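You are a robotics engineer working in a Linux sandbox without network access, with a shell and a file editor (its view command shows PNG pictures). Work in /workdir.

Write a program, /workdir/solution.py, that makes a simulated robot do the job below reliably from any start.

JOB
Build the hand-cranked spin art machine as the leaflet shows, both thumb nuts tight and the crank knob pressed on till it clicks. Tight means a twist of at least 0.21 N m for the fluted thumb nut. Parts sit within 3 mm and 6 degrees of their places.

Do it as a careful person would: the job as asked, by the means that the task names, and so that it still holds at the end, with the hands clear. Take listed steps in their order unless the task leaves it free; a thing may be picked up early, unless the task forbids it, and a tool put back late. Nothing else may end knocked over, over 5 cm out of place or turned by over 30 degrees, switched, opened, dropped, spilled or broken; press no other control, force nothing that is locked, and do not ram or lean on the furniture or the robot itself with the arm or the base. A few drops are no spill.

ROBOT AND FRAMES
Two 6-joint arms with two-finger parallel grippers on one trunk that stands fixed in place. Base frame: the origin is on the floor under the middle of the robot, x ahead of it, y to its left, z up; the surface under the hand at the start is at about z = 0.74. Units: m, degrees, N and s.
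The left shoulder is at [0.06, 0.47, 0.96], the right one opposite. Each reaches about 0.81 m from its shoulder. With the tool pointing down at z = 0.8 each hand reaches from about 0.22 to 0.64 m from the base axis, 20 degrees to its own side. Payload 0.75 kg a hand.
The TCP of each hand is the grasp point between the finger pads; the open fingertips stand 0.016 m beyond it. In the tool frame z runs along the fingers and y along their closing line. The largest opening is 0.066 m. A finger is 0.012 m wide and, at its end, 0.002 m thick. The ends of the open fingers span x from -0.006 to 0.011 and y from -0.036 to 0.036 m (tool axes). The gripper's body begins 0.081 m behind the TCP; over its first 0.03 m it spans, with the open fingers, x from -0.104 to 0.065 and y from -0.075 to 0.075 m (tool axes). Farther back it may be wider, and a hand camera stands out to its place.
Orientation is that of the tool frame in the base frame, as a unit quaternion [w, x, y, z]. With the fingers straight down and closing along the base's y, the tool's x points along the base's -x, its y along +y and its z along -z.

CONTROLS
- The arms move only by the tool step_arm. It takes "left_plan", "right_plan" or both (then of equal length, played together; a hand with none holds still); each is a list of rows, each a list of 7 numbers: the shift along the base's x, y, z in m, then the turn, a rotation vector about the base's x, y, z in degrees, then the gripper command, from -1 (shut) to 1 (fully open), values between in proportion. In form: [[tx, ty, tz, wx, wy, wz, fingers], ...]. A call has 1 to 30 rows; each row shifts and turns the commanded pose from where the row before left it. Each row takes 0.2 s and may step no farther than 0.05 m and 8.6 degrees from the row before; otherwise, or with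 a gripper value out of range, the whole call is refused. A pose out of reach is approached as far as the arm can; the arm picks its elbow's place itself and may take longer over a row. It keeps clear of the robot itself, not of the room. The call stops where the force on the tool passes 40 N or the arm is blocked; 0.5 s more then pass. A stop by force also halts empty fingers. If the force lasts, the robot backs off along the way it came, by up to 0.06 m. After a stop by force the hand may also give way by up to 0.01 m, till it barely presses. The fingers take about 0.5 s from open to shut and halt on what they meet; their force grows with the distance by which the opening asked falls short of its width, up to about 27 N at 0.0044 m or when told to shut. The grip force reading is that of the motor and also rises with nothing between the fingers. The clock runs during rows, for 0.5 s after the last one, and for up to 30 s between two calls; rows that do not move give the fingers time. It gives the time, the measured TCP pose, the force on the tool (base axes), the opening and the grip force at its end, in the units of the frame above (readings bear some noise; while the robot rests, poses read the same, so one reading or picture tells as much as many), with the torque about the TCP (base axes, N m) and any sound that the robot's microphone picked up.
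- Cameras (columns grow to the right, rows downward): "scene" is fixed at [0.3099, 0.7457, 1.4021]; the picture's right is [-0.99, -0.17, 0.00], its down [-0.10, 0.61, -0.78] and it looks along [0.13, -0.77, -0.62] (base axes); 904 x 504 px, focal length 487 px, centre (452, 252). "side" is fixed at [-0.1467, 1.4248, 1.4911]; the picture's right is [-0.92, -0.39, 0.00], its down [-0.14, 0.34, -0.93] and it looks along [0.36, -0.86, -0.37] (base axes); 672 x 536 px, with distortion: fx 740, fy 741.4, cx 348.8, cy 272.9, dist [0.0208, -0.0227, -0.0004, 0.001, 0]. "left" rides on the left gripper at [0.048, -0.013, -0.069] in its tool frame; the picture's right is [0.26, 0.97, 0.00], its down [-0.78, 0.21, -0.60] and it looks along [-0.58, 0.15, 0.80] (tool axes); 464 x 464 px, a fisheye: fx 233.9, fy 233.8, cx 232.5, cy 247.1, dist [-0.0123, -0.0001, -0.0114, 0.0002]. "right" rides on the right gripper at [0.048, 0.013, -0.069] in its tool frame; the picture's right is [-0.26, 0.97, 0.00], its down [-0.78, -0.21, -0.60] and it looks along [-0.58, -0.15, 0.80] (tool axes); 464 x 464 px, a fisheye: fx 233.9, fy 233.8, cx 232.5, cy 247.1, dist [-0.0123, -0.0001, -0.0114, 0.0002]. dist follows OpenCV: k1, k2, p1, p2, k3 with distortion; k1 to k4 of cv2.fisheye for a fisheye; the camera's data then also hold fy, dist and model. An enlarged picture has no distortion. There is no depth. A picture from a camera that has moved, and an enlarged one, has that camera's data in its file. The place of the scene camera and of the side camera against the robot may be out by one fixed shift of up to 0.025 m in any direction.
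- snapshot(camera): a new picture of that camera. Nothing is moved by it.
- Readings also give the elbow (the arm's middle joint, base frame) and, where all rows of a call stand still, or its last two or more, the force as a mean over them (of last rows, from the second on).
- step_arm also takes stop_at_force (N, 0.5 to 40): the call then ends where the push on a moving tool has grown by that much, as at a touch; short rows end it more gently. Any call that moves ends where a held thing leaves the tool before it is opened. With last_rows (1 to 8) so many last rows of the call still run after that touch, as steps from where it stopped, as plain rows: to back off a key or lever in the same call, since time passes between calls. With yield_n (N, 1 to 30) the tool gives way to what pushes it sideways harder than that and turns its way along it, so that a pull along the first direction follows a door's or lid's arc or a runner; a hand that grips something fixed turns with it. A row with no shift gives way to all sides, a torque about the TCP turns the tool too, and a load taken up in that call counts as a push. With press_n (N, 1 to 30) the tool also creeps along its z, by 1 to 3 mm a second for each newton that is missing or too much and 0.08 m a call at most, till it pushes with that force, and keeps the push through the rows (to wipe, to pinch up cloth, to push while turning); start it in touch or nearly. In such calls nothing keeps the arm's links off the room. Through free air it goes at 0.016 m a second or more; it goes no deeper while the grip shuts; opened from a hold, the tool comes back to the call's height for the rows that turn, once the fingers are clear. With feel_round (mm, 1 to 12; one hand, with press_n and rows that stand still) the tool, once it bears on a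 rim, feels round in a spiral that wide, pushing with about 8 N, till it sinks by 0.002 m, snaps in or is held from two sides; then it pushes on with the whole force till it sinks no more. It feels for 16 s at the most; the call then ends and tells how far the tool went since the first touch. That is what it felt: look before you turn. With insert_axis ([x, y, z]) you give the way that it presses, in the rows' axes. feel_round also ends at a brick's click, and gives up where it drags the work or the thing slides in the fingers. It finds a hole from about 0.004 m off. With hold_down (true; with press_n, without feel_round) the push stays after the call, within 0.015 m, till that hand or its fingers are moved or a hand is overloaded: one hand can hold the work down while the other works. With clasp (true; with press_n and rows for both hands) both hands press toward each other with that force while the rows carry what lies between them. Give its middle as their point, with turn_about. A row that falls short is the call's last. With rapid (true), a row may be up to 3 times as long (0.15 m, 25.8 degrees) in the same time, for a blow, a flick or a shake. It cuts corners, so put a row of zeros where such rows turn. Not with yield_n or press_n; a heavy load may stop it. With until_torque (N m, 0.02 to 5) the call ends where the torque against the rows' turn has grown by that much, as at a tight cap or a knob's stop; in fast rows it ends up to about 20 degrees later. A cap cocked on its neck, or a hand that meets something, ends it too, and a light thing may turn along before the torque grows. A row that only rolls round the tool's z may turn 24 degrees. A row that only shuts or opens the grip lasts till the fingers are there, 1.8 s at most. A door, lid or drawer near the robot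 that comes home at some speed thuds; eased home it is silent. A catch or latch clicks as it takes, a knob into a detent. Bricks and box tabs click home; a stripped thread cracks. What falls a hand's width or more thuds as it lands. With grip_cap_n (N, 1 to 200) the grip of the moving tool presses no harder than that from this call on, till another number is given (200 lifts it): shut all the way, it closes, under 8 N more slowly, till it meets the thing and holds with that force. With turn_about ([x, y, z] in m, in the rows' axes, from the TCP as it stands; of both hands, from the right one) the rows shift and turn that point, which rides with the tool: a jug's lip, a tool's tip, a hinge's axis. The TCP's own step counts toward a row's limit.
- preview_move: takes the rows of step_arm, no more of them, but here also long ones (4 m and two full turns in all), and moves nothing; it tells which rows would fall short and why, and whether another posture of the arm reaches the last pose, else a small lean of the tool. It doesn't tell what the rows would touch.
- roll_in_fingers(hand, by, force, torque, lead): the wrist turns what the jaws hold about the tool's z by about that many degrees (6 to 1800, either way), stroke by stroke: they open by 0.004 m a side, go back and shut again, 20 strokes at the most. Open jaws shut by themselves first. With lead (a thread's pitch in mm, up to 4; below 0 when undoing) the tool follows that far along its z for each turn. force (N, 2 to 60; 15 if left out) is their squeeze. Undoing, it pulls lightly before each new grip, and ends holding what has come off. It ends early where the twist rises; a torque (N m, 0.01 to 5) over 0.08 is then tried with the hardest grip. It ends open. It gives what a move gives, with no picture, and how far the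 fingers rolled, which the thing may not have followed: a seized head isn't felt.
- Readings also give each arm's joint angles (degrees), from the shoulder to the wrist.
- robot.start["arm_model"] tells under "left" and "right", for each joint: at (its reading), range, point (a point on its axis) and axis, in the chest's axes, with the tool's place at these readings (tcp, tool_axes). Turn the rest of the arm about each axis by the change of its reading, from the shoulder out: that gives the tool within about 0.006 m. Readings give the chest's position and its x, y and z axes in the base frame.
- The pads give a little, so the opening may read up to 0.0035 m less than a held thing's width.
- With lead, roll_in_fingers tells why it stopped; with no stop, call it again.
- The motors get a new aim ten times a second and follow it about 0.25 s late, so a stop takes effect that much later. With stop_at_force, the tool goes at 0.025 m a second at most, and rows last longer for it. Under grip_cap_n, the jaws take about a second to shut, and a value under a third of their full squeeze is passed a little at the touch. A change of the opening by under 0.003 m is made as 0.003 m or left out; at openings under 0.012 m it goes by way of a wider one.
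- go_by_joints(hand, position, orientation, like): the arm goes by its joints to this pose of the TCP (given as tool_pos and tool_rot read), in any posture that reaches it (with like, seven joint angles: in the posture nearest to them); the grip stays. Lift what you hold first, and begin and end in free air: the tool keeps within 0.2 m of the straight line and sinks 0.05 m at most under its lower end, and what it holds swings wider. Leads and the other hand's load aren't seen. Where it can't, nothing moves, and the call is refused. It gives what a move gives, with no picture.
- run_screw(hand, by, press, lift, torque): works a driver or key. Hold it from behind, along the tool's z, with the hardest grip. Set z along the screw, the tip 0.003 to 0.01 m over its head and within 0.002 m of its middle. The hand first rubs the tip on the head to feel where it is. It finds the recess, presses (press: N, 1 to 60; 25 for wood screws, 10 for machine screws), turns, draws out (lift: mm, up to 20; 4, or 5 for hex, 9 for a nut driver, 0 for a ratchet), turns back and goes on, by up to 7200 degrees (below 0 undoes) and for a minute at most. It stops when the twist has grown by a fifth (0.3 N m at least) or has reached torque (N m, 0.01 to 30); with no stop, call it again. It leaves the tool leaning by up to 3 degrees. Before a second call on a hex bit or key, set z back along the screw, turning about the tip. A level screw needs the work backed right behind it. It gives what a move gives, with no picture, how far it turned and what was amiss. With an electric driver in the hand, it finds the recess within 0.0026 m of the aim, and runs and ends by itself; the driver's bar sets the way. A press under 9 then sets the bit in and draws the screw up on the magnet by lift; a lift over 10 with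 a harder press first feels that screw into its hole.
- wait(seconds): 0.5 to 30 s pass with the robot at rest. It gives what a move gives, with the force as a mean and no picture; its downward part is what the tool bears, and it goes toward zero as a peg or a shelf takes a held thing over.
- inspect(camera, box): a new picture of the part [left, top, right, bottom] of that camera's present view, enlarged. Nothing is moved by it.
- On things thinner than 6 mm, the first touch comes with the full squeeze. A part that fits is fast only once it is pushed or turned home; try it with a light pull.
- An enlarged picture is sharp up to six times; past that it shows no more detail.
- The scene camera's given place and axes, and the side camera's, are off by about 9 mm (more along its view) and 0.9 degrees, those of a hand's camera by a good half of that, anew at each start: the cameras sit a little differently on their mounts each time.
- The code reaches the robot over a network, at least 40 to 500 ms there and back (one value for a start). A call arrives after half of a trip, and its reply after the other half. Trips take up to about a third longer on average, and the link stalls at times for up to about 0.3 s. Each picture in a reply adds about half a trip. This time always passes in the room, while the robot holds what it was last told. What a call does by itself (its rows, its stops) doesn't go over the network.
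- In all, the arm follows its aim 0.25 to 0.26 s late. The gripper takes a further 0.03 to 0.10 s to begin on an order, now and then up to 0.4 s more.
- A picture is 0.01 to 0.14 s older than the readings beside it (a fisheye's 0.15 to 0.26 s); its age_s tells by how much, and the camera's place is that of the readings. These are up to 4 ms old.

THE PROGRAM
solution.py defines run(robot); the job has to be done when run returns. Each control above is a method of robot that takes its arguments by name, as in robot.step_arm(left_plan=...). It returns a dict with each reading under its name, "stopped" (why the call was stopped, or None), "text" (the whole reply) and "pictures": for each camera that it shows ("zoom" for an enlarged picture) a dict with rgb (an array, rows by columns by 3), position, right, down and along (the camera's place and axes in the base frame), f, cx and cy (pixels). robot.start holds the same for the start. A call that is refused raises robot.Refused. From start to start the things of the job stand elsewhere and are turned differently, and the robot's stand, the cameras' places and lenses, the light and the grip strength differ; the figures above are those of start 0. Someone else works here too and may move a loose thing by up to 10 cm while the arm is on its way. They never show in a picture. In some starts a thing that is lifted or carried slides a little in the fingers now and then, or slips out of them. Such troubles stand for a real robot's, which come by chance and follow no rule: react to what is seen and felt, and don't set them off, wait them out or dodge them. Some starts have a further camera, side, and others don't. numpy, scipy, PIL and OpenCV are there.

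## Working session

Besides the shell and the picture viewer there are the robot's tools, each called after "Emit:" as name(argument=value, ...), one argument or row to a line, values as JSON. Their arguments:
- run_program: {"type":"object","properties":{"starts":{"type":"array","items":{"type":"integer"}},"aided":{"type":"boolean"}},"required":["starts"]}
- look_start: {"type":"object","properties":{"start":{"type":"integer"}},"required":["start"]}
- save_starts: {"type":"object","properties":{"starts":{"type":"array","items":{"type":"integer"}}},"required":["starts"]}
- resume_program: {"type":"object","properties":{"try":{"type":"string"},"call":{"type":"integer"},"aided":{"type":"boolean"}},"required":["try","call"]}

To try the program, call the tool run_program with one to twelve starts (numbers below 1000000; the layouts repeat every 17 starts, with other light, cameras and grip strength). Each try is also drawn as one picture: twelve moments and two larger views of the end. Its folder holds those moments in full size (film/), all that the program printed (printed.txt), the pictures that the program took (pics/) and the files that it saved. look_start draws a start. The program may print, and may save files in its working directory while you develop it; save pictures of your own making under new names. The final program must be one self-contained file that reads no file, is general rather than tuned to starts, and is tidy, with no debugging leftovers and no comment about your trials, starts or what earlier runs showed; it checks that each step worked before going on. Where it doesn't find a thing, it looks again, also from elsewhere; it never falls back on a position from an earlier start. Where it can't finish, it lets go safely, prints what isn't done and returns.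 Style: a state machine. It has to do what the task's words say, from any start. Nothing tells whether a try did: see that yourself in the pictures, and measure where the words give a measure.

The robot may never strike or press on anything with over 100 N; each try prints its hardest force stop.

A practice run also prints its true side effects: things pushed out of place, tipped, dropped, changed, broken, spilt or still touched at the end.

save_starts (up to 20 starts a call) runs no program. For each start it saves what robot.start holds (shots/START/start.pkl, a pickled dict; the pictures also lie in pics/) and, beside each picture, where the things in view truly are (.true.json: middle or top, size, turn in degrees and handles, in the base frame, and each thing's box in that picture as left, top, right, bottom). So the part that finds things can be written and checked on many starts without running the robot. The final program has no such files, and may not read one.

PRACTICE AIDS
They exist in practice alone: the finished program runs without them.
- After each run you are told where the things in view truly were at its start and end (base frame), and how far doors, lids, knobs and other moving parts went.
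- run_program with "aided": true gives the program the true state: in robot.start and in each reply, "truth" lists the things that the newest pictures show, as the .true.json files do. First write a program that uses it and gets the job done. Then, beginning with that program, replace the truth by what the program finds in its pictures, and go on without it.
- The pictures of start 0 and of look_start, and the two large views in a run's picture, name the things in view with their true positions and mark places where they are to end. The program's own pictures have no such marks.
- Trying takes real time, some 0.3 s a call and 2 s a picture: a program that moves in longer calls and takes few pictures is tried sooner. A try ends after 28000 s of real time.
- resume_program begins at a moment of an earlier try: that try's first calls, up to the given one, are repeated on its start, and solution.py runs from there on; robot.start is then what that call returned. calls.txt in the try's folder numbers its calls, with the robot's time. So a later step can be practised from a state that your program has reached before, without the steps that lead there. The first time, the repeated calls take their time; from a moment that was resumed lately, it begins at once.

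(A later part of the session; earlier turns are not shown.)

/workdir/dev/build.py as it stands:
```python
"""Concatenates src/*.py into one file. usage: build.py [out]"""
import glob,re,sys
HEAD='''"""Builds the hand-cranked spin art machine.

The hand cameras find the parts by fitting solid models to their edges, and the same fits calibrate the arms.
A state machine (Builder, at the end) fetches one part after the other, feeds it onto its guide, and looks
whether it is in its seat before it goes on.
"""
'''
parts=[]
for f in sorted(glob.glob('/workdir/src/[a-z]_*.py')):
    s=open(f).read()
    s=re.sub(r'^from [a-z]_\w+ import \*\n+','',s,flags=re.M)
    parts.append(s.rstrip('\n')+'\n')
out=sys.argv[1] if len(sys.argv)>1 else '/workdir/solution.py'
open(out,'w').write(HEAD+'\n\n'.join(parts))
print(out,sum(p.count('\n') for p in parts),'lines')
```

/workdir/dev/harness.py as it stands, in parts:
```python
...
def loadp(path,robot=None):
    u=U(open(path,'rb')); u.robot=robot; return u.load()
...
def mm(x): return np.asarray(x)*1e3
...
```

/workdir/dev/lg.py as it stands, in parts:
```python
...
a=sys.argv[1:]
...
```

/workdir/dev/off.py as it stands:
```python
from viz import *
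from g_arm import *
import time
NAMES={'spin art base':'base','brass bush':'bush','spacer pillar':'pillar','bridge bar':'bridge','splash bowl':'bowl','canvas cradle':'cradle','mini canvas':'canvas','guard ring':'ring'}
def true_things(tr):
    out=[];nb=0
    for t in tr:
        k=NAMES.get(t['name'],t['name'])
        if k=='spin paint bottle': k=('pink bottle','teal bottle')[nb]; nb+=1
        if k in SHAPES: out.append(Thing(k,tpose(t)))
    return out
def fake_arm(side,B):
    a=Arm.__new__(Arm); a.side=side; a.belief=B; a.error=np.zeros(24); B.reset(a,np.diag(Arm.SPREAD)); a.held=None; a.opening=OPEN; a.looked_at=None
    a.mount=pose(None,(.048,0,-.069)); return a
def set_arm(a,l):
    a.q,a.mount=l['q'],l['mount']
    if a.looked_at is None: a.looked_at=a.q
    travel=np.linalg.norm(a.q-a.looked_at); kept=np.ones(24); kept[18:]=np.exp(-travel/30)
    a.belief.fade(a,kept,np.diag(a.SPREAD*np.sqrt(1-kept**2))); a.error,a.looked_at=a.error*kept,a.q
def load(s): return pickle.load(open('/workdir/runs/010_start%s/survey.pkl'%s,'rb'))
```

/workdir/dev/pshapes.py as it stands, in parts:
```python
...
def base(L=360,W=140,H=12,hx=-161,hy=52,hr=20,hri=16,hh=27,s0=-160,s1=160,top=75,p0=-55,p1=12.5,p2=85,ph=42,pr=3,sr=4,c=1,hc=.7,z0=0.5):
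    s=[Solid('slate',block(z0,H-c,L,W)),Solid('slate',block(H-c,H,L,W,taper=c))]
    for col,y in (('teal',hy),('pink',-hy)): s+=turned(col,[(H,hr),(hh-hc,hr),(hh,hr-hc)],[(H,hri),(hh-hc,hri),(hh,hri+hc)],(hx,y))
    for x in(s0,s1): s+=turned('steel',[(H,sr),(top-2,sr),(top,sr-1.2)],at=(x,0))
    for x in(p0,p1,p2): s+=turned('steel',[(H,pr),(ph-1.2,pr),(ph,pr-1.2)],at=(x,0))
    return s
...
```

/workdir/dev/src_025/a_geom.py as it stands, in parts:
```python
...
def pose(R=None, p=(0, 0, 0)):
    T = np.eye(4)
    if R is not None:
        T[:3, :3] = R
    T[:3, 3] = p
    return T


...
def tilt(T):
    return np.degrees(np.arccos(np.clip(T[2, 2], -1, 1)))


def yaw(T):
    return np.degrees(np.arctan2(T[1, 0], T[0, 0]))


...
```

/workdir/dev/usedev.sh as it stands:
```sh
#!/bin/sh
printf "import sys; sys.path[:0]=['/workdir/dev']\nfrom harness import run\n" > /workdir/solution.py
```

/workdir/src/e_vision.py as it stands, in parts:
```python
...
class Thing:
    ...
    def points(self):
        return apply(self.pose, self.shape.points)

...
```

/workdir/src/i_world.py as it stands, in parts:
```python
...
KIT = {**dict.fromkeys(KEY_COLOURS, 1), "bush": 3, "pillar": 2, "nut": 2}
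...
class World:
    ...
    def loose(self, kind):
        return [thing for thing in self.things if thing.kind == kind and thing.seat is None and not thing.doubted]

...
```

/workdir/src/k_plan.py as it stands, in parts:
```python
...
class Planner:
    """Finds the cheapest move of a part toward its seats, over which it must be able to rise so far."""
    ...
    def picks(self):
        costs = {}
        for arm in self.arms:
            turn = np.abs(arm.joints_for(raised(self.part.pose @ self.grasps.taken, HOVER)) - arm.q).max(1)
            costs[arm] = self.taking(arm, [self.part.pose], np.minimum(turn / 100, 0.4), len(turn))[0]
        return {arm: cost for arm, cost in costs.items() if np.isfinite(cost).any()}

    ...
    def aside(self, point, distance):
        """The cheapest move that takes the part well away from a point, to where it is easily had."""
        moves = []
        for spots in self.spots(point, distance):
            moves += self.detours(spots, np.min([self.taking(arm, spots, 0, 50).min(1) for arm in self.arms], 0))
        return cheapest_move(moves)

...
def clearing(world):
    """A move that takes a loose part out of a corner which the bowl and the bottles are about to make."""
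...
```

Emit:
run_program(
  starts=[19,21],
)

```text
start 19: the program ran to its end; ended at 1532 s after 1038 calls; force stops 0; side effects: none; picture: runs/027_start19/film.png
truly, at the start (base frame, m): spin art base middle [0.384, -0.05, 0.777], turned -90.0 degrees; brass bush middle [0.212, -0.064, 0.744], turned 123.0 degrees; brass bush middle [0.235, 0.079, 0.744], turned -126.0 degrees; brass bush middle [0.209, 0.181, 0.744], turned 171.0 degrees; crank gear middle [0.513, -0.326, 0.767], turned -80.0 degrees; double gear middle [0.505, -0.478, 0.755], turned -71.0 degrees; spindle gear middle [0.379, -0.569, 0.775], turned 80.0 degrees; spacer pillar middle [0.278, -0.053, 0.76], turned -151.0 degrees; spacer pillar middle [0.277, 0.193, 0.76], turned 179.0 degrees; bridge bar middle [0.542, -0.035, 0.75], turned -91.0 degrees; spin paint bottle middle [0.272, -0.123, 0.784], turned -137.0 degrees; spin paint bottle middle [0.252, -0.479, 0.784], turned -38.0 degrees; splash bowl middle [0.302, 0.328, 0.766], turned -174.0 degrees; canvas cradle middle [0.388, -0.326, 0.752], turned -93.0 degrees; mini canvas middle [0.248, -0.395, 0.748], turned 170.0 degrees; guard ring middle [0.572, 0.391, 0.748], turned 150.0 degrees
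truly, at the end (base frame, m): spin art base middle [0.382, -0.051, 0.777], turned -90.0 degrees; brass bush middle [0.381, -0.063, 0.761], turned 3.0 degrees; brass bush middle [0.381, -0.136, 0.761], turned 99.0 degrees; brass bush middle [0.382, 0.005, 0.761], turned -52.0 degrees; crank gear middle [0.381, -0.136, 0.792], turned -90.0 degrees; double gear middle [0.381, -0.063, 0.78], turned -14.0 degrees; spindle gear middle [0.382, 0.006, 0.8], turned 179.0 degrees; spacer pillar middle [0.381, -0.209, 0.777], turned 172.0 degrees; spacer pillar middle [0.382, 0.108, 0.777], turned -165.0 degrees; bridge bar middle [0.382, -0.05, 0.808], turned -90.0 degrees; spin paint bottle middle [0.332, 0.108, 0.801], turned -107.0 degrees; spin paint bottle middle [0.433, 0.107, 0.801], turned 8.0 degrees; splash bowl middle [0.382, 0.006, 0.832], turned 156.0 degrees; canvas cradle middle [0.382, 0.005, 0.835], turned -91.0 degrees; mini canvas middle [0.382, 0.006, 0.848], turned 89.0 degrees; guard ring middle [0.382, 0.005, 0.858], turned 106.0 degrees
Not done: knob (the knob is not to be found)

start 21: the program ran to its end; ended at 1831 s after 1384 calls; force stops 0; side effects: none; picture: runs/027_start21/film.png
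truly, at the start (base frame, m): spin art base middle [0.449, -0.062, 0.777], turned -91.0 degrees; brass bush middle [0.273, -0.066, 0.744], turned -172.0 degrees; brass bush middle [0.325, -0.079, 0.744], turned -162.0 degrees; brass bush middle [0.327, 0.024, 0.744], turned 27.0 degrees; crank gear middle [0.525, -0.323, 0.767], turned -90.0 degrees; double gear middle [0.449, -0.445, 0.755], turned -90.0 degrees; spindle gear middle [0.557, -0.432, 0.775], turned -128.0 degrees; spacer pillar middle [0.278, 0.046, 0.76], turned -40.0 degrees; spacer pillar middle [0.343, 0.124, 0.76], turned 36.0 degrees; bridge bar middle [0.572, -0.056, 0.75], turned -89.0 degrees; spin paint bottle middle [0.301, -0.276, 0.784], turned -133.0 degrees; spin paint bottle middle [0.545, -0.563, 0.784], turned -173.0 degrees; splash bowl middle [0.337, 0.297, 0.766], turned -77.0 degrees; canvas cradle middle [0.671, -0.355, 0.752], turned -106.0 degrees; mini canvas middle [0.316, -0.474, 0.748], turned 34.0 degrees; guard ring middle [0.568, 0.307, 0.748], turned -179.0 degrees
truly, at the end (base frame, m): spin art base middle [0.448, -0.062, 0.777], turned -92.0 degrees; brass bush middle [0.45, -0.006, 0.761], turned 143.0 degrees; brass bush middle [0.446, -0.147, 0.761], turned -134.0 degrees; brass bush middle [0.448, -0.074, 0.761], turned -95.0 degrees; crank gear middle [0.446, -0.147, 0.792], turned -90.0 degrees; double gear middle [0.448, -0.074, 0.78], turned -46.0 degrees; spindle gear middle [0.45, -0.006, 0.8], turned -91.0 degrees; spacer pillar middle [0.444, -0.22, 0.777], turned -57.0 degrees; spacer pillar middle [0.452, 0.096, 0.777], turned 49.0 degrees; bridge bar middle [0.448, -0.063, 0.808], turned -91.0 degrees; spin paint bottle middle [0.403, 0.097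, 0.801], turned 135.0 degrees; spin paint bottle middle [0.503, 0.094, 0.801], turned 171.0 degrees; splash bowl middle [0.45, -0.007, 0.832], turned -140.0 degrees; canvas cradle middle [0.45, -0.007, 0.835], turned -91.0 degrees; mini canvas middle [0.449, -0.007, 0.848], turned -91.0 degrees; guard ring middle [0.449, -0.008, 0.858], turned -166.0 degrees
```

View /workdir/runs/027_start19/film.png

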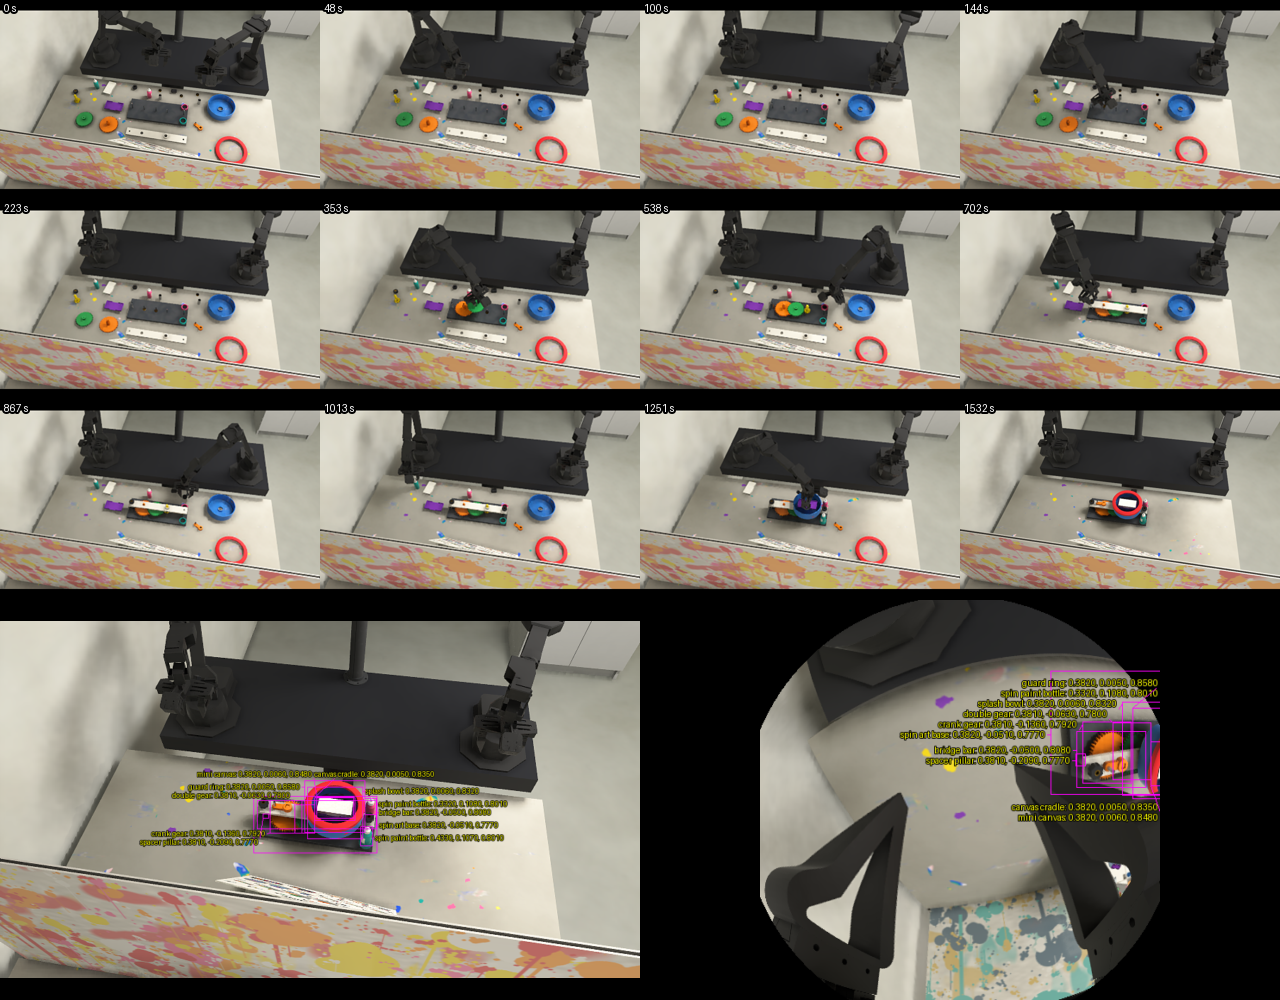

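```bash
cd /workdir; cp solution.py dev/sol_027.py; ls runs/027_start19 runs/027_start19/film; ls runs/027_start19/pics | wc -l; tail -5 runs/027_start19/calls.txt; df -h /workdir | tail -1
```

```text
runs/027_start19:
calls.txt
film
film.png
pics
printed.txt
solution.py

runs/027_start19/film:
00_0s.png
01_48s.png
02_100s.png
03_144s.png
04_223s.png
05_353s.png
06_538s.png
07_702s.png
08_867s.png
09_1013s.png
10_1251s.png
11_1532s.png
538
1034 1522.2 s step_arm
1035 1524.4 s step_arm
1036 1525.3 s step_arm
1037 1527.5 s step_arm
1038 1531.6 s step_arm
/dev/vda        252G  5.1G   77G   7% /
```

```bash
cd /workdir; python3 - <<'EOF'
import cv2,glob,numpy as np
fs=sorted(glob.glob('runs/027_start19/film/*.png'))
ims=[cv2.imread(f) for f in fs]
print(ims[0].shape)
h,w=ims[0].shape[:2]
sel=[ims[i][int(h*.3):int(h*.85),int(w*.18):int(w*.8)] for i in (0,9,10,11)]
sel=[cv2.resize(s,None,fx=700/s.shape[1],fy=700/s.shape[1],interpolation=cv2.INTER_CUBIC) for s in sel]
cv2.imwrite('dev/m.png',np.vstack([np.hstack(sel[:2]),np.hstack(sel[2:])]))
EOF
ls runs/027_start19/pics | tail -30 | tr '\n' ' '; awk '$2>1380' runs/027_start19/calls.txt | awk '{printf "%s:%s:%s ",$1,int($2),substr($4,1,4)}'
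```

```text
(400, 640, 3)
938_zoom.json 938_zoom.png 951_right.json 951_right.png 952_zoom.json 952_zoom.png 956_left.json 956_left.png 957_zoom.json 957_zoom.png 960_left.json 960_left.png 961_zoom.json 961_zoom.png 971_left.json 971_left.png 972_zoom.json 972_zoom.png 975_left.json 975_left.png 976_zoom.json 976_zoom.png 991_left.json 991_left.png 992_zoom.json 992_zoom.png 996_right.json 996_right.png 997_zoom.json 997_zoom.png 942:1380:snap 943:1380:insp 944:1382:step 945:1384:step 946:1385:step 947:1386:step 948:1388:step 949:1389:wait 950:1389:snap 951:1390:insp 952:1397:step 953:1400:step 954:1402:wait 955:1402:snap 956:1402:insp 957:1404:step 958:1405:step 959:1406:step 960:1407:step 961:1409:step 962:1410:step 963:1412:step 964:1414:step 965:1415:wait 966:1415:snap 967:1415:insp 968:1423:step 969:1429:step 970:1431:wait 971:1431:snap 972:1431:insp 973:1433:step 974:1434:step 975:1436:step 976:1437:wait 977:1438:snap 978:1438:insp 979:1440:step 980:1442:step 981:1443:step 982:1445:step 983:1446:wait 984:1446:snap 985:1447:insp 986:1451:step 987:1452:wait 988:1453:snap 989:1453:insp 990:1455:step 991:1457:step 992:1458:step 993:1460:step 994:1461:step 995:1462:step 996:1463:step 997:1464:step 998:1466:step 999:1469:step 1000:1470:wait 1001:1470:snap 1002:1470:insp 1003:1473:step 1004:1476:step 1005:1480:step 1006:1484:step 1007:1485:wait 1008:1485:snap 1009:1486:insp 1010:1487:step 1011:1490:step 1012:1492:step 1013:1493:wait 1014:1493:snap 1015:1494:insp 1016:1495:step 1017:1498:step 1018:1500:step 1019:1501:wait 1020:1501:snap 1021:1502:insp 1022:1503:step 1023:1506:step 1024:1509:step 1025:1510:wait 1026:1510:snap 1027:1511:insp 1028:1512:step 1029:1514:step 1030:1518:step 1031:1519:wait 1032:1520:snap 1033:1520:insp 1034:1522:step 1035:1524:step 1036:1525:step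 1037:1527:step 1038:1531:step 
```

View /workdir/dev/m.png

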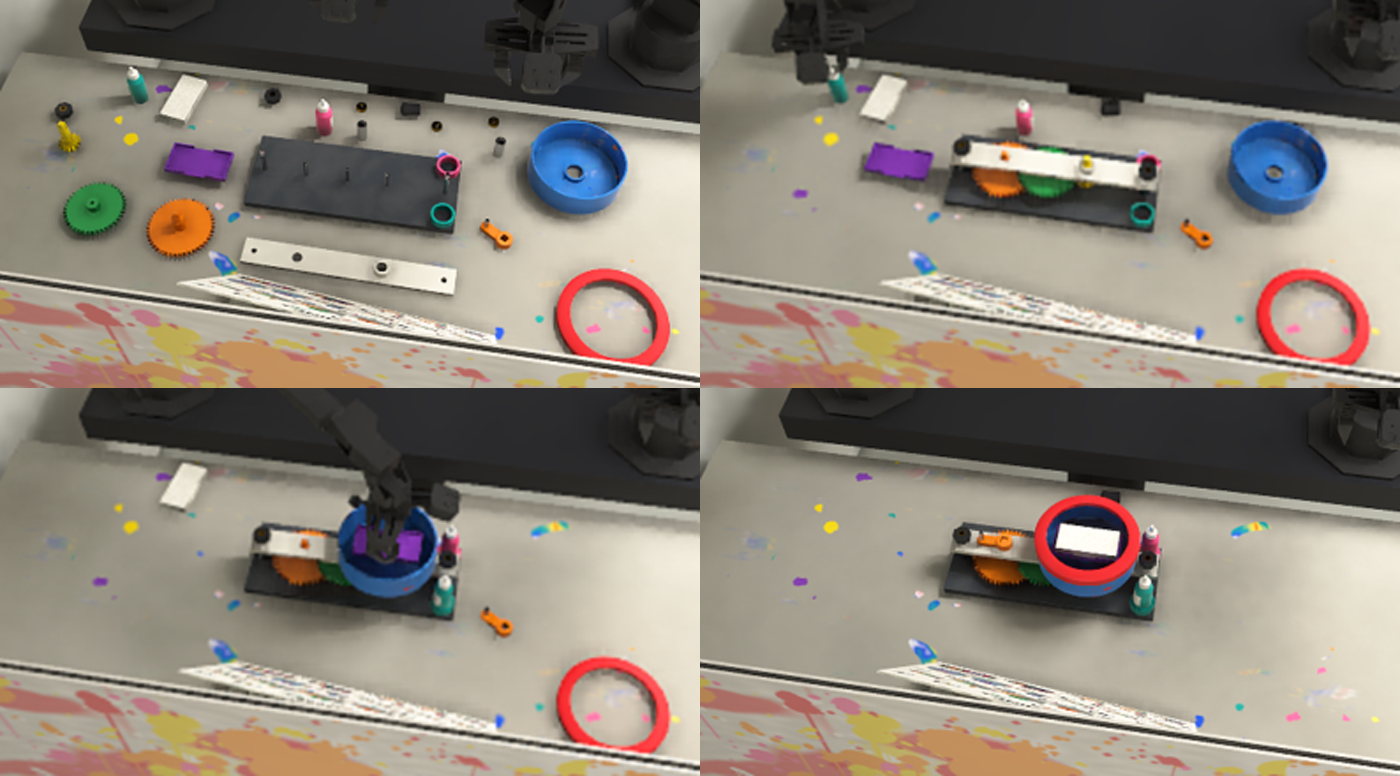

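```bash
cd /workdir; dev/usedev.sh; echo '{"setbacks":9,"searches":4,"stop":1}' > dev/ctl.json; cat dev/rd.py; cat dev/fv.py
```

```text
"""rd.py RUN kind n ... : candidates of a kind in the first view of fit n"""
from fv import *
run,kind=sys.argv[1:3]; F=pickle.load(open('/workdir/runs/%s/fits.pkl'%run,'rb')); ims=[]
for a in sys.argv[3:]:
    f=[f for f in F if f['n']==int(a)][-1]; th=[t for t in mk(f['sub'])+mk(f['things']) if t.kind!=kind or os.environ.get('KEEP')]; V=pic(run,*f['views'][0]); S=Scan(V,f['camera'],th); subs=[]
    print(a,'blobs',[(len(b),b.mean(0).round()) for b in S.blobs(KEY_COLOURS[kind])][:8])
    for g in S.candidates(kind,bool(os.environ.get('FALLEN'))):
        for at in g:
            t=Thing(kind,at); s=S.in_sight(t); r=e_vision.fit_alone([V],f['camera'],t,th,on_table(t)); print('   ',mm(at[:3,3]),'sight %.2f'%s,'score %.2f'%r.overall,mm(t.pose[:3,3]),'tilt %.0f'%tilt(t.pose)); subs.append(t)
    ims.append(cv2.putText(overlay(V,f['camera'],subs,th+subs,scale=1,gamma=.6,spacing=6),a,(4,16),0,.55,(255,0,0),1))
sheet(ims,3)
"""fv.py RUN n[:tag][:view index] ... -> dev/m.png"""
from harness import *
from viz import overlay,sheet
import glob
def pic(run,n,meta,white):
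    r='/workdir/runs/'+run
    calls=[int(l.split()[0]) for l in open(r+'/calls.txt') if 'snapshot' in l or 'inspect' in l]
    fs=sorted(glob.glob(r+'/pics/*.png'),key=lambda f:int(os.path.basename(f).split('_')[0]))
    return View(dict(meta,rgb=cv2.imread(fs[calls.index(n)-len(calls)])[...,::-1]),white)
def mk(l): return [Thing(k,p,REG[s]) for k,p,s in l]
if __name__=='__main__':
    run=sys.argv[1]; F=pickle.load(open('/workdir/runs/%s/fits.pkl'%run.split(',')[0],'rb')); ims=[]; sc=float(os.environ.get('S',1))
    for a in sys.argv[2:]:
        n,tag,vi=(a.split(':')+['',''])[:3]
        fs=[f for f in F if f['n']==int(n) and f['tag'].startswith(tag)]; f=fs[-1]; subs=mk(f['sub']); th=subs+mk(f['things'])
        if not tag: subs=[t for t in th if t.kind in KIT or t.kind in('base','finger')]
        for k,v in enumerate(f['views']):
            if vi=='' or int(vi)==k:
                V=pic(run,*v); im=overlay(V,f['camera'],subs,th,scale=sc*464/V.rgb.shape[0],gamma=.6,spacing=6); ims.append(cv2.putText(im,a,(4,16),0,.55,(255,0,0),1))
    sheet(ims,int(os.environ.get('C',3)))
```

Emit:
run_program(
  starts=[19],
)

```text
start 19: the program ran to its end; ended at 165 s after 109 calls; force stops 0; side effects: none; picture: runs/028_start19/film.png
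truly, at the start (base frame, m): spin art base middle [0.384, -0.05, 0.777], turned -90.0 degrees; brass bush middle [0.212, -0.064, 0.744], turned 123.0 degrees; brass bush middle [0.235, 0.079, 0.744], turned -126.0 degrees; brass bush middle [0.209, 0.181, 0.744], turned 171.0 degrees; crank gear middle [0.513, -0.326, 0.767], turned -80.0 degrees; double gear middle [0.505, -0.478, 0.755], turned -71.0 degrees; spindle gear middle [0.379, -0.569, 0.775], turned 80.0 degrees; spacer pillar middle [0.278, -0.053, 0.76], turned -151.0 degrees; spacer pillar middle [0.277, 0.193, 0.76], turned 179.0 degrees; bridge bar middle [0.542, -0.035, 0.75], turned -91.0 degrees; spin paint bottle middle [0.272, -0.123, 0.784], turned -137.0 degrees; spin paint bottle middle [0.252, -0.479, 0.784], turned -38.0 degrees; splash bowl middle [0.302, 0.328, 0.766], turned -174.0 degrees; canvas cradle middle [0.388, -0.326, 0.752], turned -93.0 degrees; mini canvas middle [0.248, -0.395, 0.748], turned 170.0 degrees; guard ring middle [0.572, 0.391, 0.748], turned 150.0 degrees
truly, at the end (base frame, m): spin art base middle [0.384, -0.05, 0.777], turned -90.0 degrees; brass bush middle [0.212, -0.064, 0.744], turned 123.0 degrees; brass bush middle [0.384, -0.135, 0.761], turned 99.0 degrees; brass bush middle [0.209, 0.181, 0.744], turned 171.0 degrees; crank gear middle [0.513, -0.326, 0.767], turned -80.0 degrees; double gear middle [0.505, -0.478, 0.755], turned -71.0 degrees; spindle gear middle [0.379, -0.569, 0.775], turned 80.0 degrees; spacer pillar middle [0.278, -0.053, 0.76], turned -151.0 degrees; spacer pillar middle [0.277, 0.193, 0.76], turned 179.0 degrees; bridge bar middle [0.542, -0.035, 0.75], turned -91.0 degrees; spin paint bottle middle [0.272, -0.123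, 0.784], turned -137.0 degrees; spin paint bottle middle [0.252, -0.479, 0.784], turned -38.0 degrees; splash bowl middle [0.302, 0.328, 0.766], turned -174.0 degrees; canvas cradle middle [0.388, -0.326, 0.752], turned -93.0 degrees; mini canvas middle [0.248, -0.395, 0.748], turned 170.0 degrees; guard ring middle [0.572, 0.391, 0.748], turned 150.0 degrees
```

```bash
cd /workdir; W=260 python3 dev/lg.py 028_start19 0 80 'found|doubt|SURV|CHOOSE|leaf'; python3 dev/lg.py 028_start19 0 80 'obs' | cut -c1-3 | tr '\n' ' '
```

```text
30 SURVEY 0 bush
33 leaflet None
39 found [('canvas', 65, (251, -392)), ('teal bottle', 94, (255, -477)), ('cradle', 88, (390, -322)), ('pink bottle', 81, (273, -120)), ('crank gear', 86, (515, -321)), ('pillar', 100, (279, -51)), ('crank arm', 84, (454, 219)), ('spindle gear', 91, (384, -567
42 leaflet [219.9 53.9]
42 found [('bridge', 99, (542, -30)), ('double gear', 89, (508, -473))] missing ['bush', 'bowl', 'ring']
45 found [] missing ['bush', 'bowl', 'ring']
50 found [] missing ['bush', 'bowl', 'ring']
57 found [('bowl', 78, (298, 333)), ('pillar', 89, (275, 197)), ('bush', 85, (207, 184)), ('bush', 88, (233, 81))] missing ['ring']
60 found [('ring', 86, (568, 397))] missing []
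63 found [] missing []
66 found [] missing []
66 CHOOSE 0 bush
8 o 12  16  22  26  30  33  39  42  42  45  48  48  54  54  57  60  60  60  63  66  66  70  71  76  
```

```bash
cd /workdir; W=600 python3 dev/lg.py 028_start19 39 39 'found'; cd dev; python3 - <<'EOF'
from harness import *
B,name=loadp('/workdir/runs/028_start19/ck/66.pkl')
W=B.world
for t in W.things: print(t.kind,mm(t.pose[:3,3]),t.doubted,'%.2f'%t.score, '%.0f'%tilt(t.pose))
p=W.loose('knob')[0]
P=Planner(W,p); print(P.trouble,{a.side:c.min() for a,c in P.picks.items()})
print(P.aside(W.base.pose[:3,3],0.25).cost)
print([m.cost for m in clearing(W)])
EOF
python3 fv.py 028_start19 39::0 57::0 33::0
```

```text
39 found [('canvas', 65, (251, -392)), ('teal bottle', 94, (255, -477)), ('cradle', 88, (390, -322)), ('pink bottle', 81, (273, -120)), ('crank gear', 86, (515, -321)), ('pillar', 100, (279, -51)), ('crank arm', 84, (454, 219)), ('spindle gear', 91, (384, -567)), ('nut', 85, (316, -603)), ('bush', 81, (213, -62)), ('nut', 79, (221, -229)), ('knob', 92, (206, 46)), ('pillar', 43, (285, -64))] missing ['bush', 'double gear', 'bridge', 'bowl', 'ring']
deck [0. 0. 0.] False 0.00 0
base [384.5 -45.9 740.1] False 0.94 0
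canvas [ 250.8 -392.3  740. ] False 1.00 0
teal bottle [ 255.7 -476.9  740. ] False 0.93 0
cradle [ 390.3 -322.5  739.8] False 0.85 0
pink bottle [ 273.3 -120.4  740. ] False 0.92 0
crank gear [ 516.2 -321.5  740. ] False 0.67 0
pillar [278.4 -50.2 740. ] False 1.00 0
crank arm [453.4 219.  740. ] False 0.72 0
spindle gear [ 384.4 -566.2  740.1] False 0.87 0
nut [ 316.2 -602.8  740.1] False 0.98 0
bush [212.7 -61.9 740. ] False 1.00 0
nut [ 221.  -228.7  740.1] False 0.79 0
knob [206.1  46.  751. ] False 1.00 87
pillar [284.7 -63.8 740. ] False 0.28 0
leaflet [604.1   7.8 740.6] False 0.00 1
stand [604.1   7.8 740.6] False 0.00 1
bridge [542.1 -30.  740.1] False 1.00 0
double gear [ 508.8 -473.5  740. ] False 0.94 0
bowl [298.5 332.  740. ] False 0.83 0
pillar [274.9 197.  740. ] False 0.88 0
bush [207. 184. 740.] False 1.00 0
bush [233.4  81.3 739.9] False 0.88 0
ring [567.9 396.8 740. ] False 0.91 0
inf {}
inf
[]
```

View /workdir/dev/m.png

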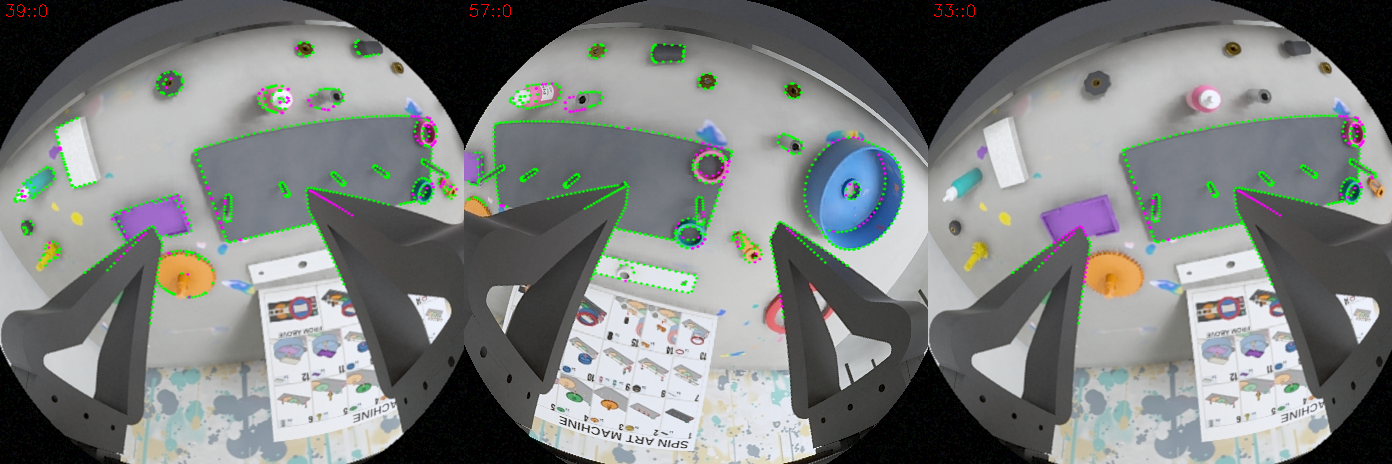

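```bash
cd /workdir; cat dev/t30.py | head -50; ls shots | tr '\n' ' '; ls shots/0/pics; python3 -c "
import json;d=json.load(open('/workdir/shots/0/pics/000_scene.true.json'));print(str(d)[:600])"; ls runs
```

```text
from off import *
from k_plan import *
def world_of(s):
    import json,glob
    st=pickle.load(open('/workdir/shots/%d/start.pkl'%s,'rb')); seen={}
    for f in glob.glob('/workdir/shots/%d/pics/*.true.json'%s):
        j=json.load(open(f)); j=j['things'] if isinstance(j,dict) else j
        if len(j)>len(seen): seen=j
    W=World.__new__(World); W.belief=Belief(); W.arms={k:fake_arm(k,W.belief) for k in SIDES}; W.things=[Thing("deck", shift(), DECK)]+true_things(seen); W.base=[t for t in W.things if t.kind=='base'][0]
    for a in W.arms.values(): a.q=a.joints_for(pose(tool_rotation(0),(0.25,0.42*SIDES[a.side],1.03)))
    W.things.append(Thing('leaflet',pose(rot_z(-90),W.base.pose[:3,3]+(.24,0,0))))
    return W
ST=[('bush',85,0,16,24,40),('bush',12,0,16,24,40),('bush',-56,0,16,24,40),('crank gear',85,0,24,4,35),('double gear',12,0,24,24,35),('spindle gear',-56,0,24,4,35),('pillar',158,0,16,24,70),('pillar',-158,0,16,24,70),('bridge',0,0,57,1,45),('nut',158,0,65,24,20),('nut',-158,0,65,24,20),('teal bottle',-158,50,16,24,25),('pink bottle',-158,-50,16,24,25),('bowl',-56,0,65,24,40),('cradle',-56,0,81.3,2,25),('canvas',-56,0,98.3,2,20),('ring',-56,0,108.6,24,20),('crank arm',85,0,65.5,1,25),('knob',123,0,75.2,24,30)]
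if __name__=='__main__':
  for s in map(int,sys.argv[1:]):
    W=world_of(s); b=W.base.pose; t0=time.time(); out=[]
    for k,at in (('nut',np.eye(4)),('nut',np.eye(4)),('crank arm',np.eye(4)),('knob',RESTS['knob'][1])):
        sp=Space(W); rng=np.random.default_rng(s+len(W.things))
        while 1:
            t=Thing(k,pose(rot_z(rng.uniform(0,360)),b[:3,3]+(rng.uniform(-.17,.1),rng.uniform(-.4,.4),0))@at)
            if sp.intrusion(raised(t.pose,.024)[None],t.shape.points,WIDE).max()<0: break
        W.things.append(t)
    for kind,x,y,z,n,rise in ST:
        goals=[b@pose(rot_z(360*k/n),np.array([x,y,z])/1e3) for k in range(n)]; txt=kind+':'
        for it in range(5):
            if not W.loose(kind): txt+='-'; break
            m=plan(W,W.loose(kind),np.array(goals),np.zeros(n),rise/1e3)
            if m.cost>7 and kind=='bridge' and it<2:
                br=W.loose(kind)[0]; tw=towing(W,br)
                if tw: txt+='tow%s%.0f/%.0f '%(tw[0].side[0],180-tilt(tw[1]),tw[2]*100); br.pose=br.pose@shift(x=tw[2]); continue
            if m is NO_MOVE: txt+='NONE%s'%W.loose(kind)[0].pose[:2,3]; break
            goal=goals[m.seat] if m.spot is None else m.spot
            txt+='%s%s%.0f/%.0f(%.1f)'%('' if m.spot is None else 'via' if m.part.kind==kind else 'ASIDE-'+m.part.kind,m.arm.side[0].upper(),180-tilt(m.part.pose@m.grasp.taken),180-tilt(goal@m.grasp.held),m.cost)
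            m.part.pose=goal
            if m.spot is None: m.part.seat=np.eye(4); break
        if ('via' in txt and kind in('knob','bush','cradle')) or 'ASIDE' in txt or 'NONE' in txt or kind=='bridge' or m.cost>4.5: out.append(txt)
    print(s,'%.0fs'%(time.time()-t0),' '.join(out),flush=True)
0 1 10 11 12 13 14 15 16 2 3 4 5 6 7 8 9 000_left.json
000_left.png
000_left.true.json
000_right.json
000_right.png
000_right.true.json
000_scene.json
000_scene.png
000_scene.true.json
000_side.json
000_side.png
000_side.true.json
{'time_s': 0.0, 'things': [{'name': 'spin art base', 'centre': [0.499, -0.095, 0.777], 'size': [0.36, 0.144, 0.075], 'yaw': -95.0, 'tilt': 0, 'foot_top_z': [0.74, 0.815], 'box': [380, 178, 487, 303]}, {'name': 'brass bush', 'centre': [0.304, -0.029, 0.744], 'size': [0.02, 0.019, 0.008], 'yaw': -99.0, 'tilt': 0, 'foot_top_z': [0.74, 0.748], 'box': [523, 266, 533, 275]}, {'name': 'brass bush', 'centre': [0.347, 0.095, 0.744], 'size': [0.02, 0.019, 0.008], 'yaw': -156.0, 'tilt': 0, 'foot_top_z': [0.74, 0.748], 'box': [496, 306, 507, 316]}, {'name': 'brass bush', 'centre': [0.321, -0.102, 0.744], 
002_start0
003_start0
004_start0
005_start0
006_start1
006_start11
006_start5
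007_start5
008_start1
008_start11
008_start5
008_start9
009_start1
009_start11
009_start5
010_start0
010_start10
010_start12
010_start16
010_start20
010_start7
011_start12
012_start11
013_start11
014_start11
015_start11
016_start11
017_start11
018_start1
018_start11
018_start5
019_start11
020_start11
021_start11
022_start11
023_start11
024_start11
025_start0
025_start10
025_start12
025_start2
025_start3
025_start4
025_start6
025_start7
025_start8
025_start9
026_start13
026_start14
026_start15
026_start16
026_start17
026_start18
026_start22
026_start26
026_start28
026_start37
027_start19
027_start21
028_start19
```

```bash
cd /workdir/dev; cat > t40.py <<'EOF'
from harness import *
import glob
L={}
for f in sorted(glob.glob('/workdir/runs/02[5-9]_start*/ck')):
    s=int(f.split('start')[1].split('/')[0]); ns=sorted(int(x[:-4]) for x in os.listdir(f))
    for n in ns:
        try: B,name=loadp('%s/%d.pkl'%(f,n))
        except Exception as e: continue
        if name=='choose':
            W=B.world; L[s%17]=[(t.kind,t.pose) for t in W.certain if t.kind!='deck' and (t.kind not in KIT or t.score>.55)]; break
pickle.dump(L,open('layouts.pkl','wb'))
print(sorted(L))
for s in sorted(L):
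    d=L[s]; b=[p for k,p in d if k=='base'][0]
    th=[Thing(k,p) for k,p in d if k in KIT]
    near=sorted((t.points[:,0].min(),t.kind) for t in th)[:3]
    gaps=[]
    for i,a in enumerate(th+[Thing('base',b)]):
        for c in th[:i]:
            g=spatial.cKDTree(a.points[:,:2]).query(c.points[:,:2])[0].min(); gaps.append(g)
    print(s,'base %.0f %.0f %.0f'%(b[0,3]*1e3,b[1,3]*1e3,yaw(b)),len(th),'near',' '.join('%s %.0f'%(k,(x-b[0,3])*1e3) for x,k in near),'gaps',np.round(np.sort(gaps)[:4]*1e3))
for k in KIT:
    P=np.array([Thing(k,p).middle-[q for kk,q in L[s] if kk=='base'][0][:3,3] for s in L for kk,p in L[s] if kk==k])*1e3
    print(k,len(P),'x',P[:,0].min().round(),P[:,0].max().round(),'y',P[:,1].min().round(),P[:,1].max().round(),'left share %.2f'%(P[:,1]>0).mean())
EOF
python3 t40.py
```

```text
[0, 1, 2, 3, 4, 5, 6, 7, 8, 9, 10, 11, 12, 13, 14, 15, 16]
0 base 499 -88 -94 19 near pillar -227 bush -207 bush -188 gaps [27. 28. 29. 32.]
1 base 427 28 -92 14 near bush -186 bush -170 bowl -162 gaps [25. 29. 31. 37.]
2 base 384 -46 -89 19 near knob -189 bush -187 canvas -187 gaps [25. 25. 28. 40.]
3 base 481 -22 -92 23 near knob -238 knob -234 bush -186 gaps [ 0.  1. 11. 20.]
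4 base 450 -61 -91 19 near bowl -194 canvas -190 bush -186 gaps [20. 23. 24. 28.]
5 base 474 -14 -89 18 near pillar -198 nut -184 pillar -173 gaps [28. 29. 29. 30.]
6 base 487 -1 -90 19 near bowl -195 pink bottle -190 crank arm -188 gaps [ 0. 19. 21. 27.]
7 base 367 82 -88 19 near canvas -169 bush -165 bowl -147 gaps [23. 25. 32. 33.]
8 base 403 -105 -90 18 near nut -212 knob -180 teal bottle -175 gaps [ 0. 20. 22. 27.]
9 base 395 -69 -89 19 near bush -204 canvas -195 nut -187 gaps [17. 25. 29. 36.]
10 base 392 -56 -91 19 near bush -198 bush -193 teal bottle -184 gaps [20. 22. 25. 28.]
11 base 388 52 -90 19 near nut -186 bush -183 knob -172 gaps [17. 20. 30. 31.]
12 base 389 -2 -90 19 near pillar -202 bush -168 knob -168 gaps [16. 17. 25. 26.]
13 base 438 -3 -90 21 near knob -242 bush -191 bowl -172 gaps [ 8. 13. 20. 22.]
14 base 438 -109 -91 19 near knob -210 canvas -165 bush -162 gaps [32. 32. 34. 35.]
15 base 429 -14 -89 20 near bush -190 pillar -185 nut -168 gaps [ 0. 14. 23. 32.]
16 base 485 52 -90 21 near bush -193 teal bottle -177 nut -162 gaps [ 0.  3. 13. 16.]
bush 51 x -197.0 181.0 y -220.0 310.0 left share 0.65
pillar 35 x -218.0 192.0 y -359.0 324.0 left share 0.46
crank gear 16 x 75.0 285.0 y -317.0 -260.0 left share 0.00
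double gear 17 x -60.0 194.0 y -535.0 -369.0 left share 0.00
spindle gear 17 x -103.0 270.0 y -527.0 -327.0 left share 0.00
bridge 15 x 120.0 167.0 y -34.0 16.0 left share 0.60
nut 34 x -197.0 117.0 y -557.0 59.0 left share 0.09
teal bottle 17 x -169.0 183.0 y -503.0 -231.0 left share 0.00
pink bottle 16 x -175.0 123.0 y -531.0 -74.0 left share 0.00
bowl 17 x -113.0 5.0 y 319.0 441.0 left share 1.00
cradle 17 x -55.0 262.0 y -557.0 -229.0 left share 0.00
canvas 16 x -152.0 -7.0 y -537.0 -325.0 left share 0.00
ring 16 x 102.0 287.0 y 283.0 443.0 left share 1.00
crank arm 16 x -172.0 253.0 y 50.0 294.0 left share 1.00
knob 25 x -224.0 128.0 y -335.0 323.0 left share 0.68
```

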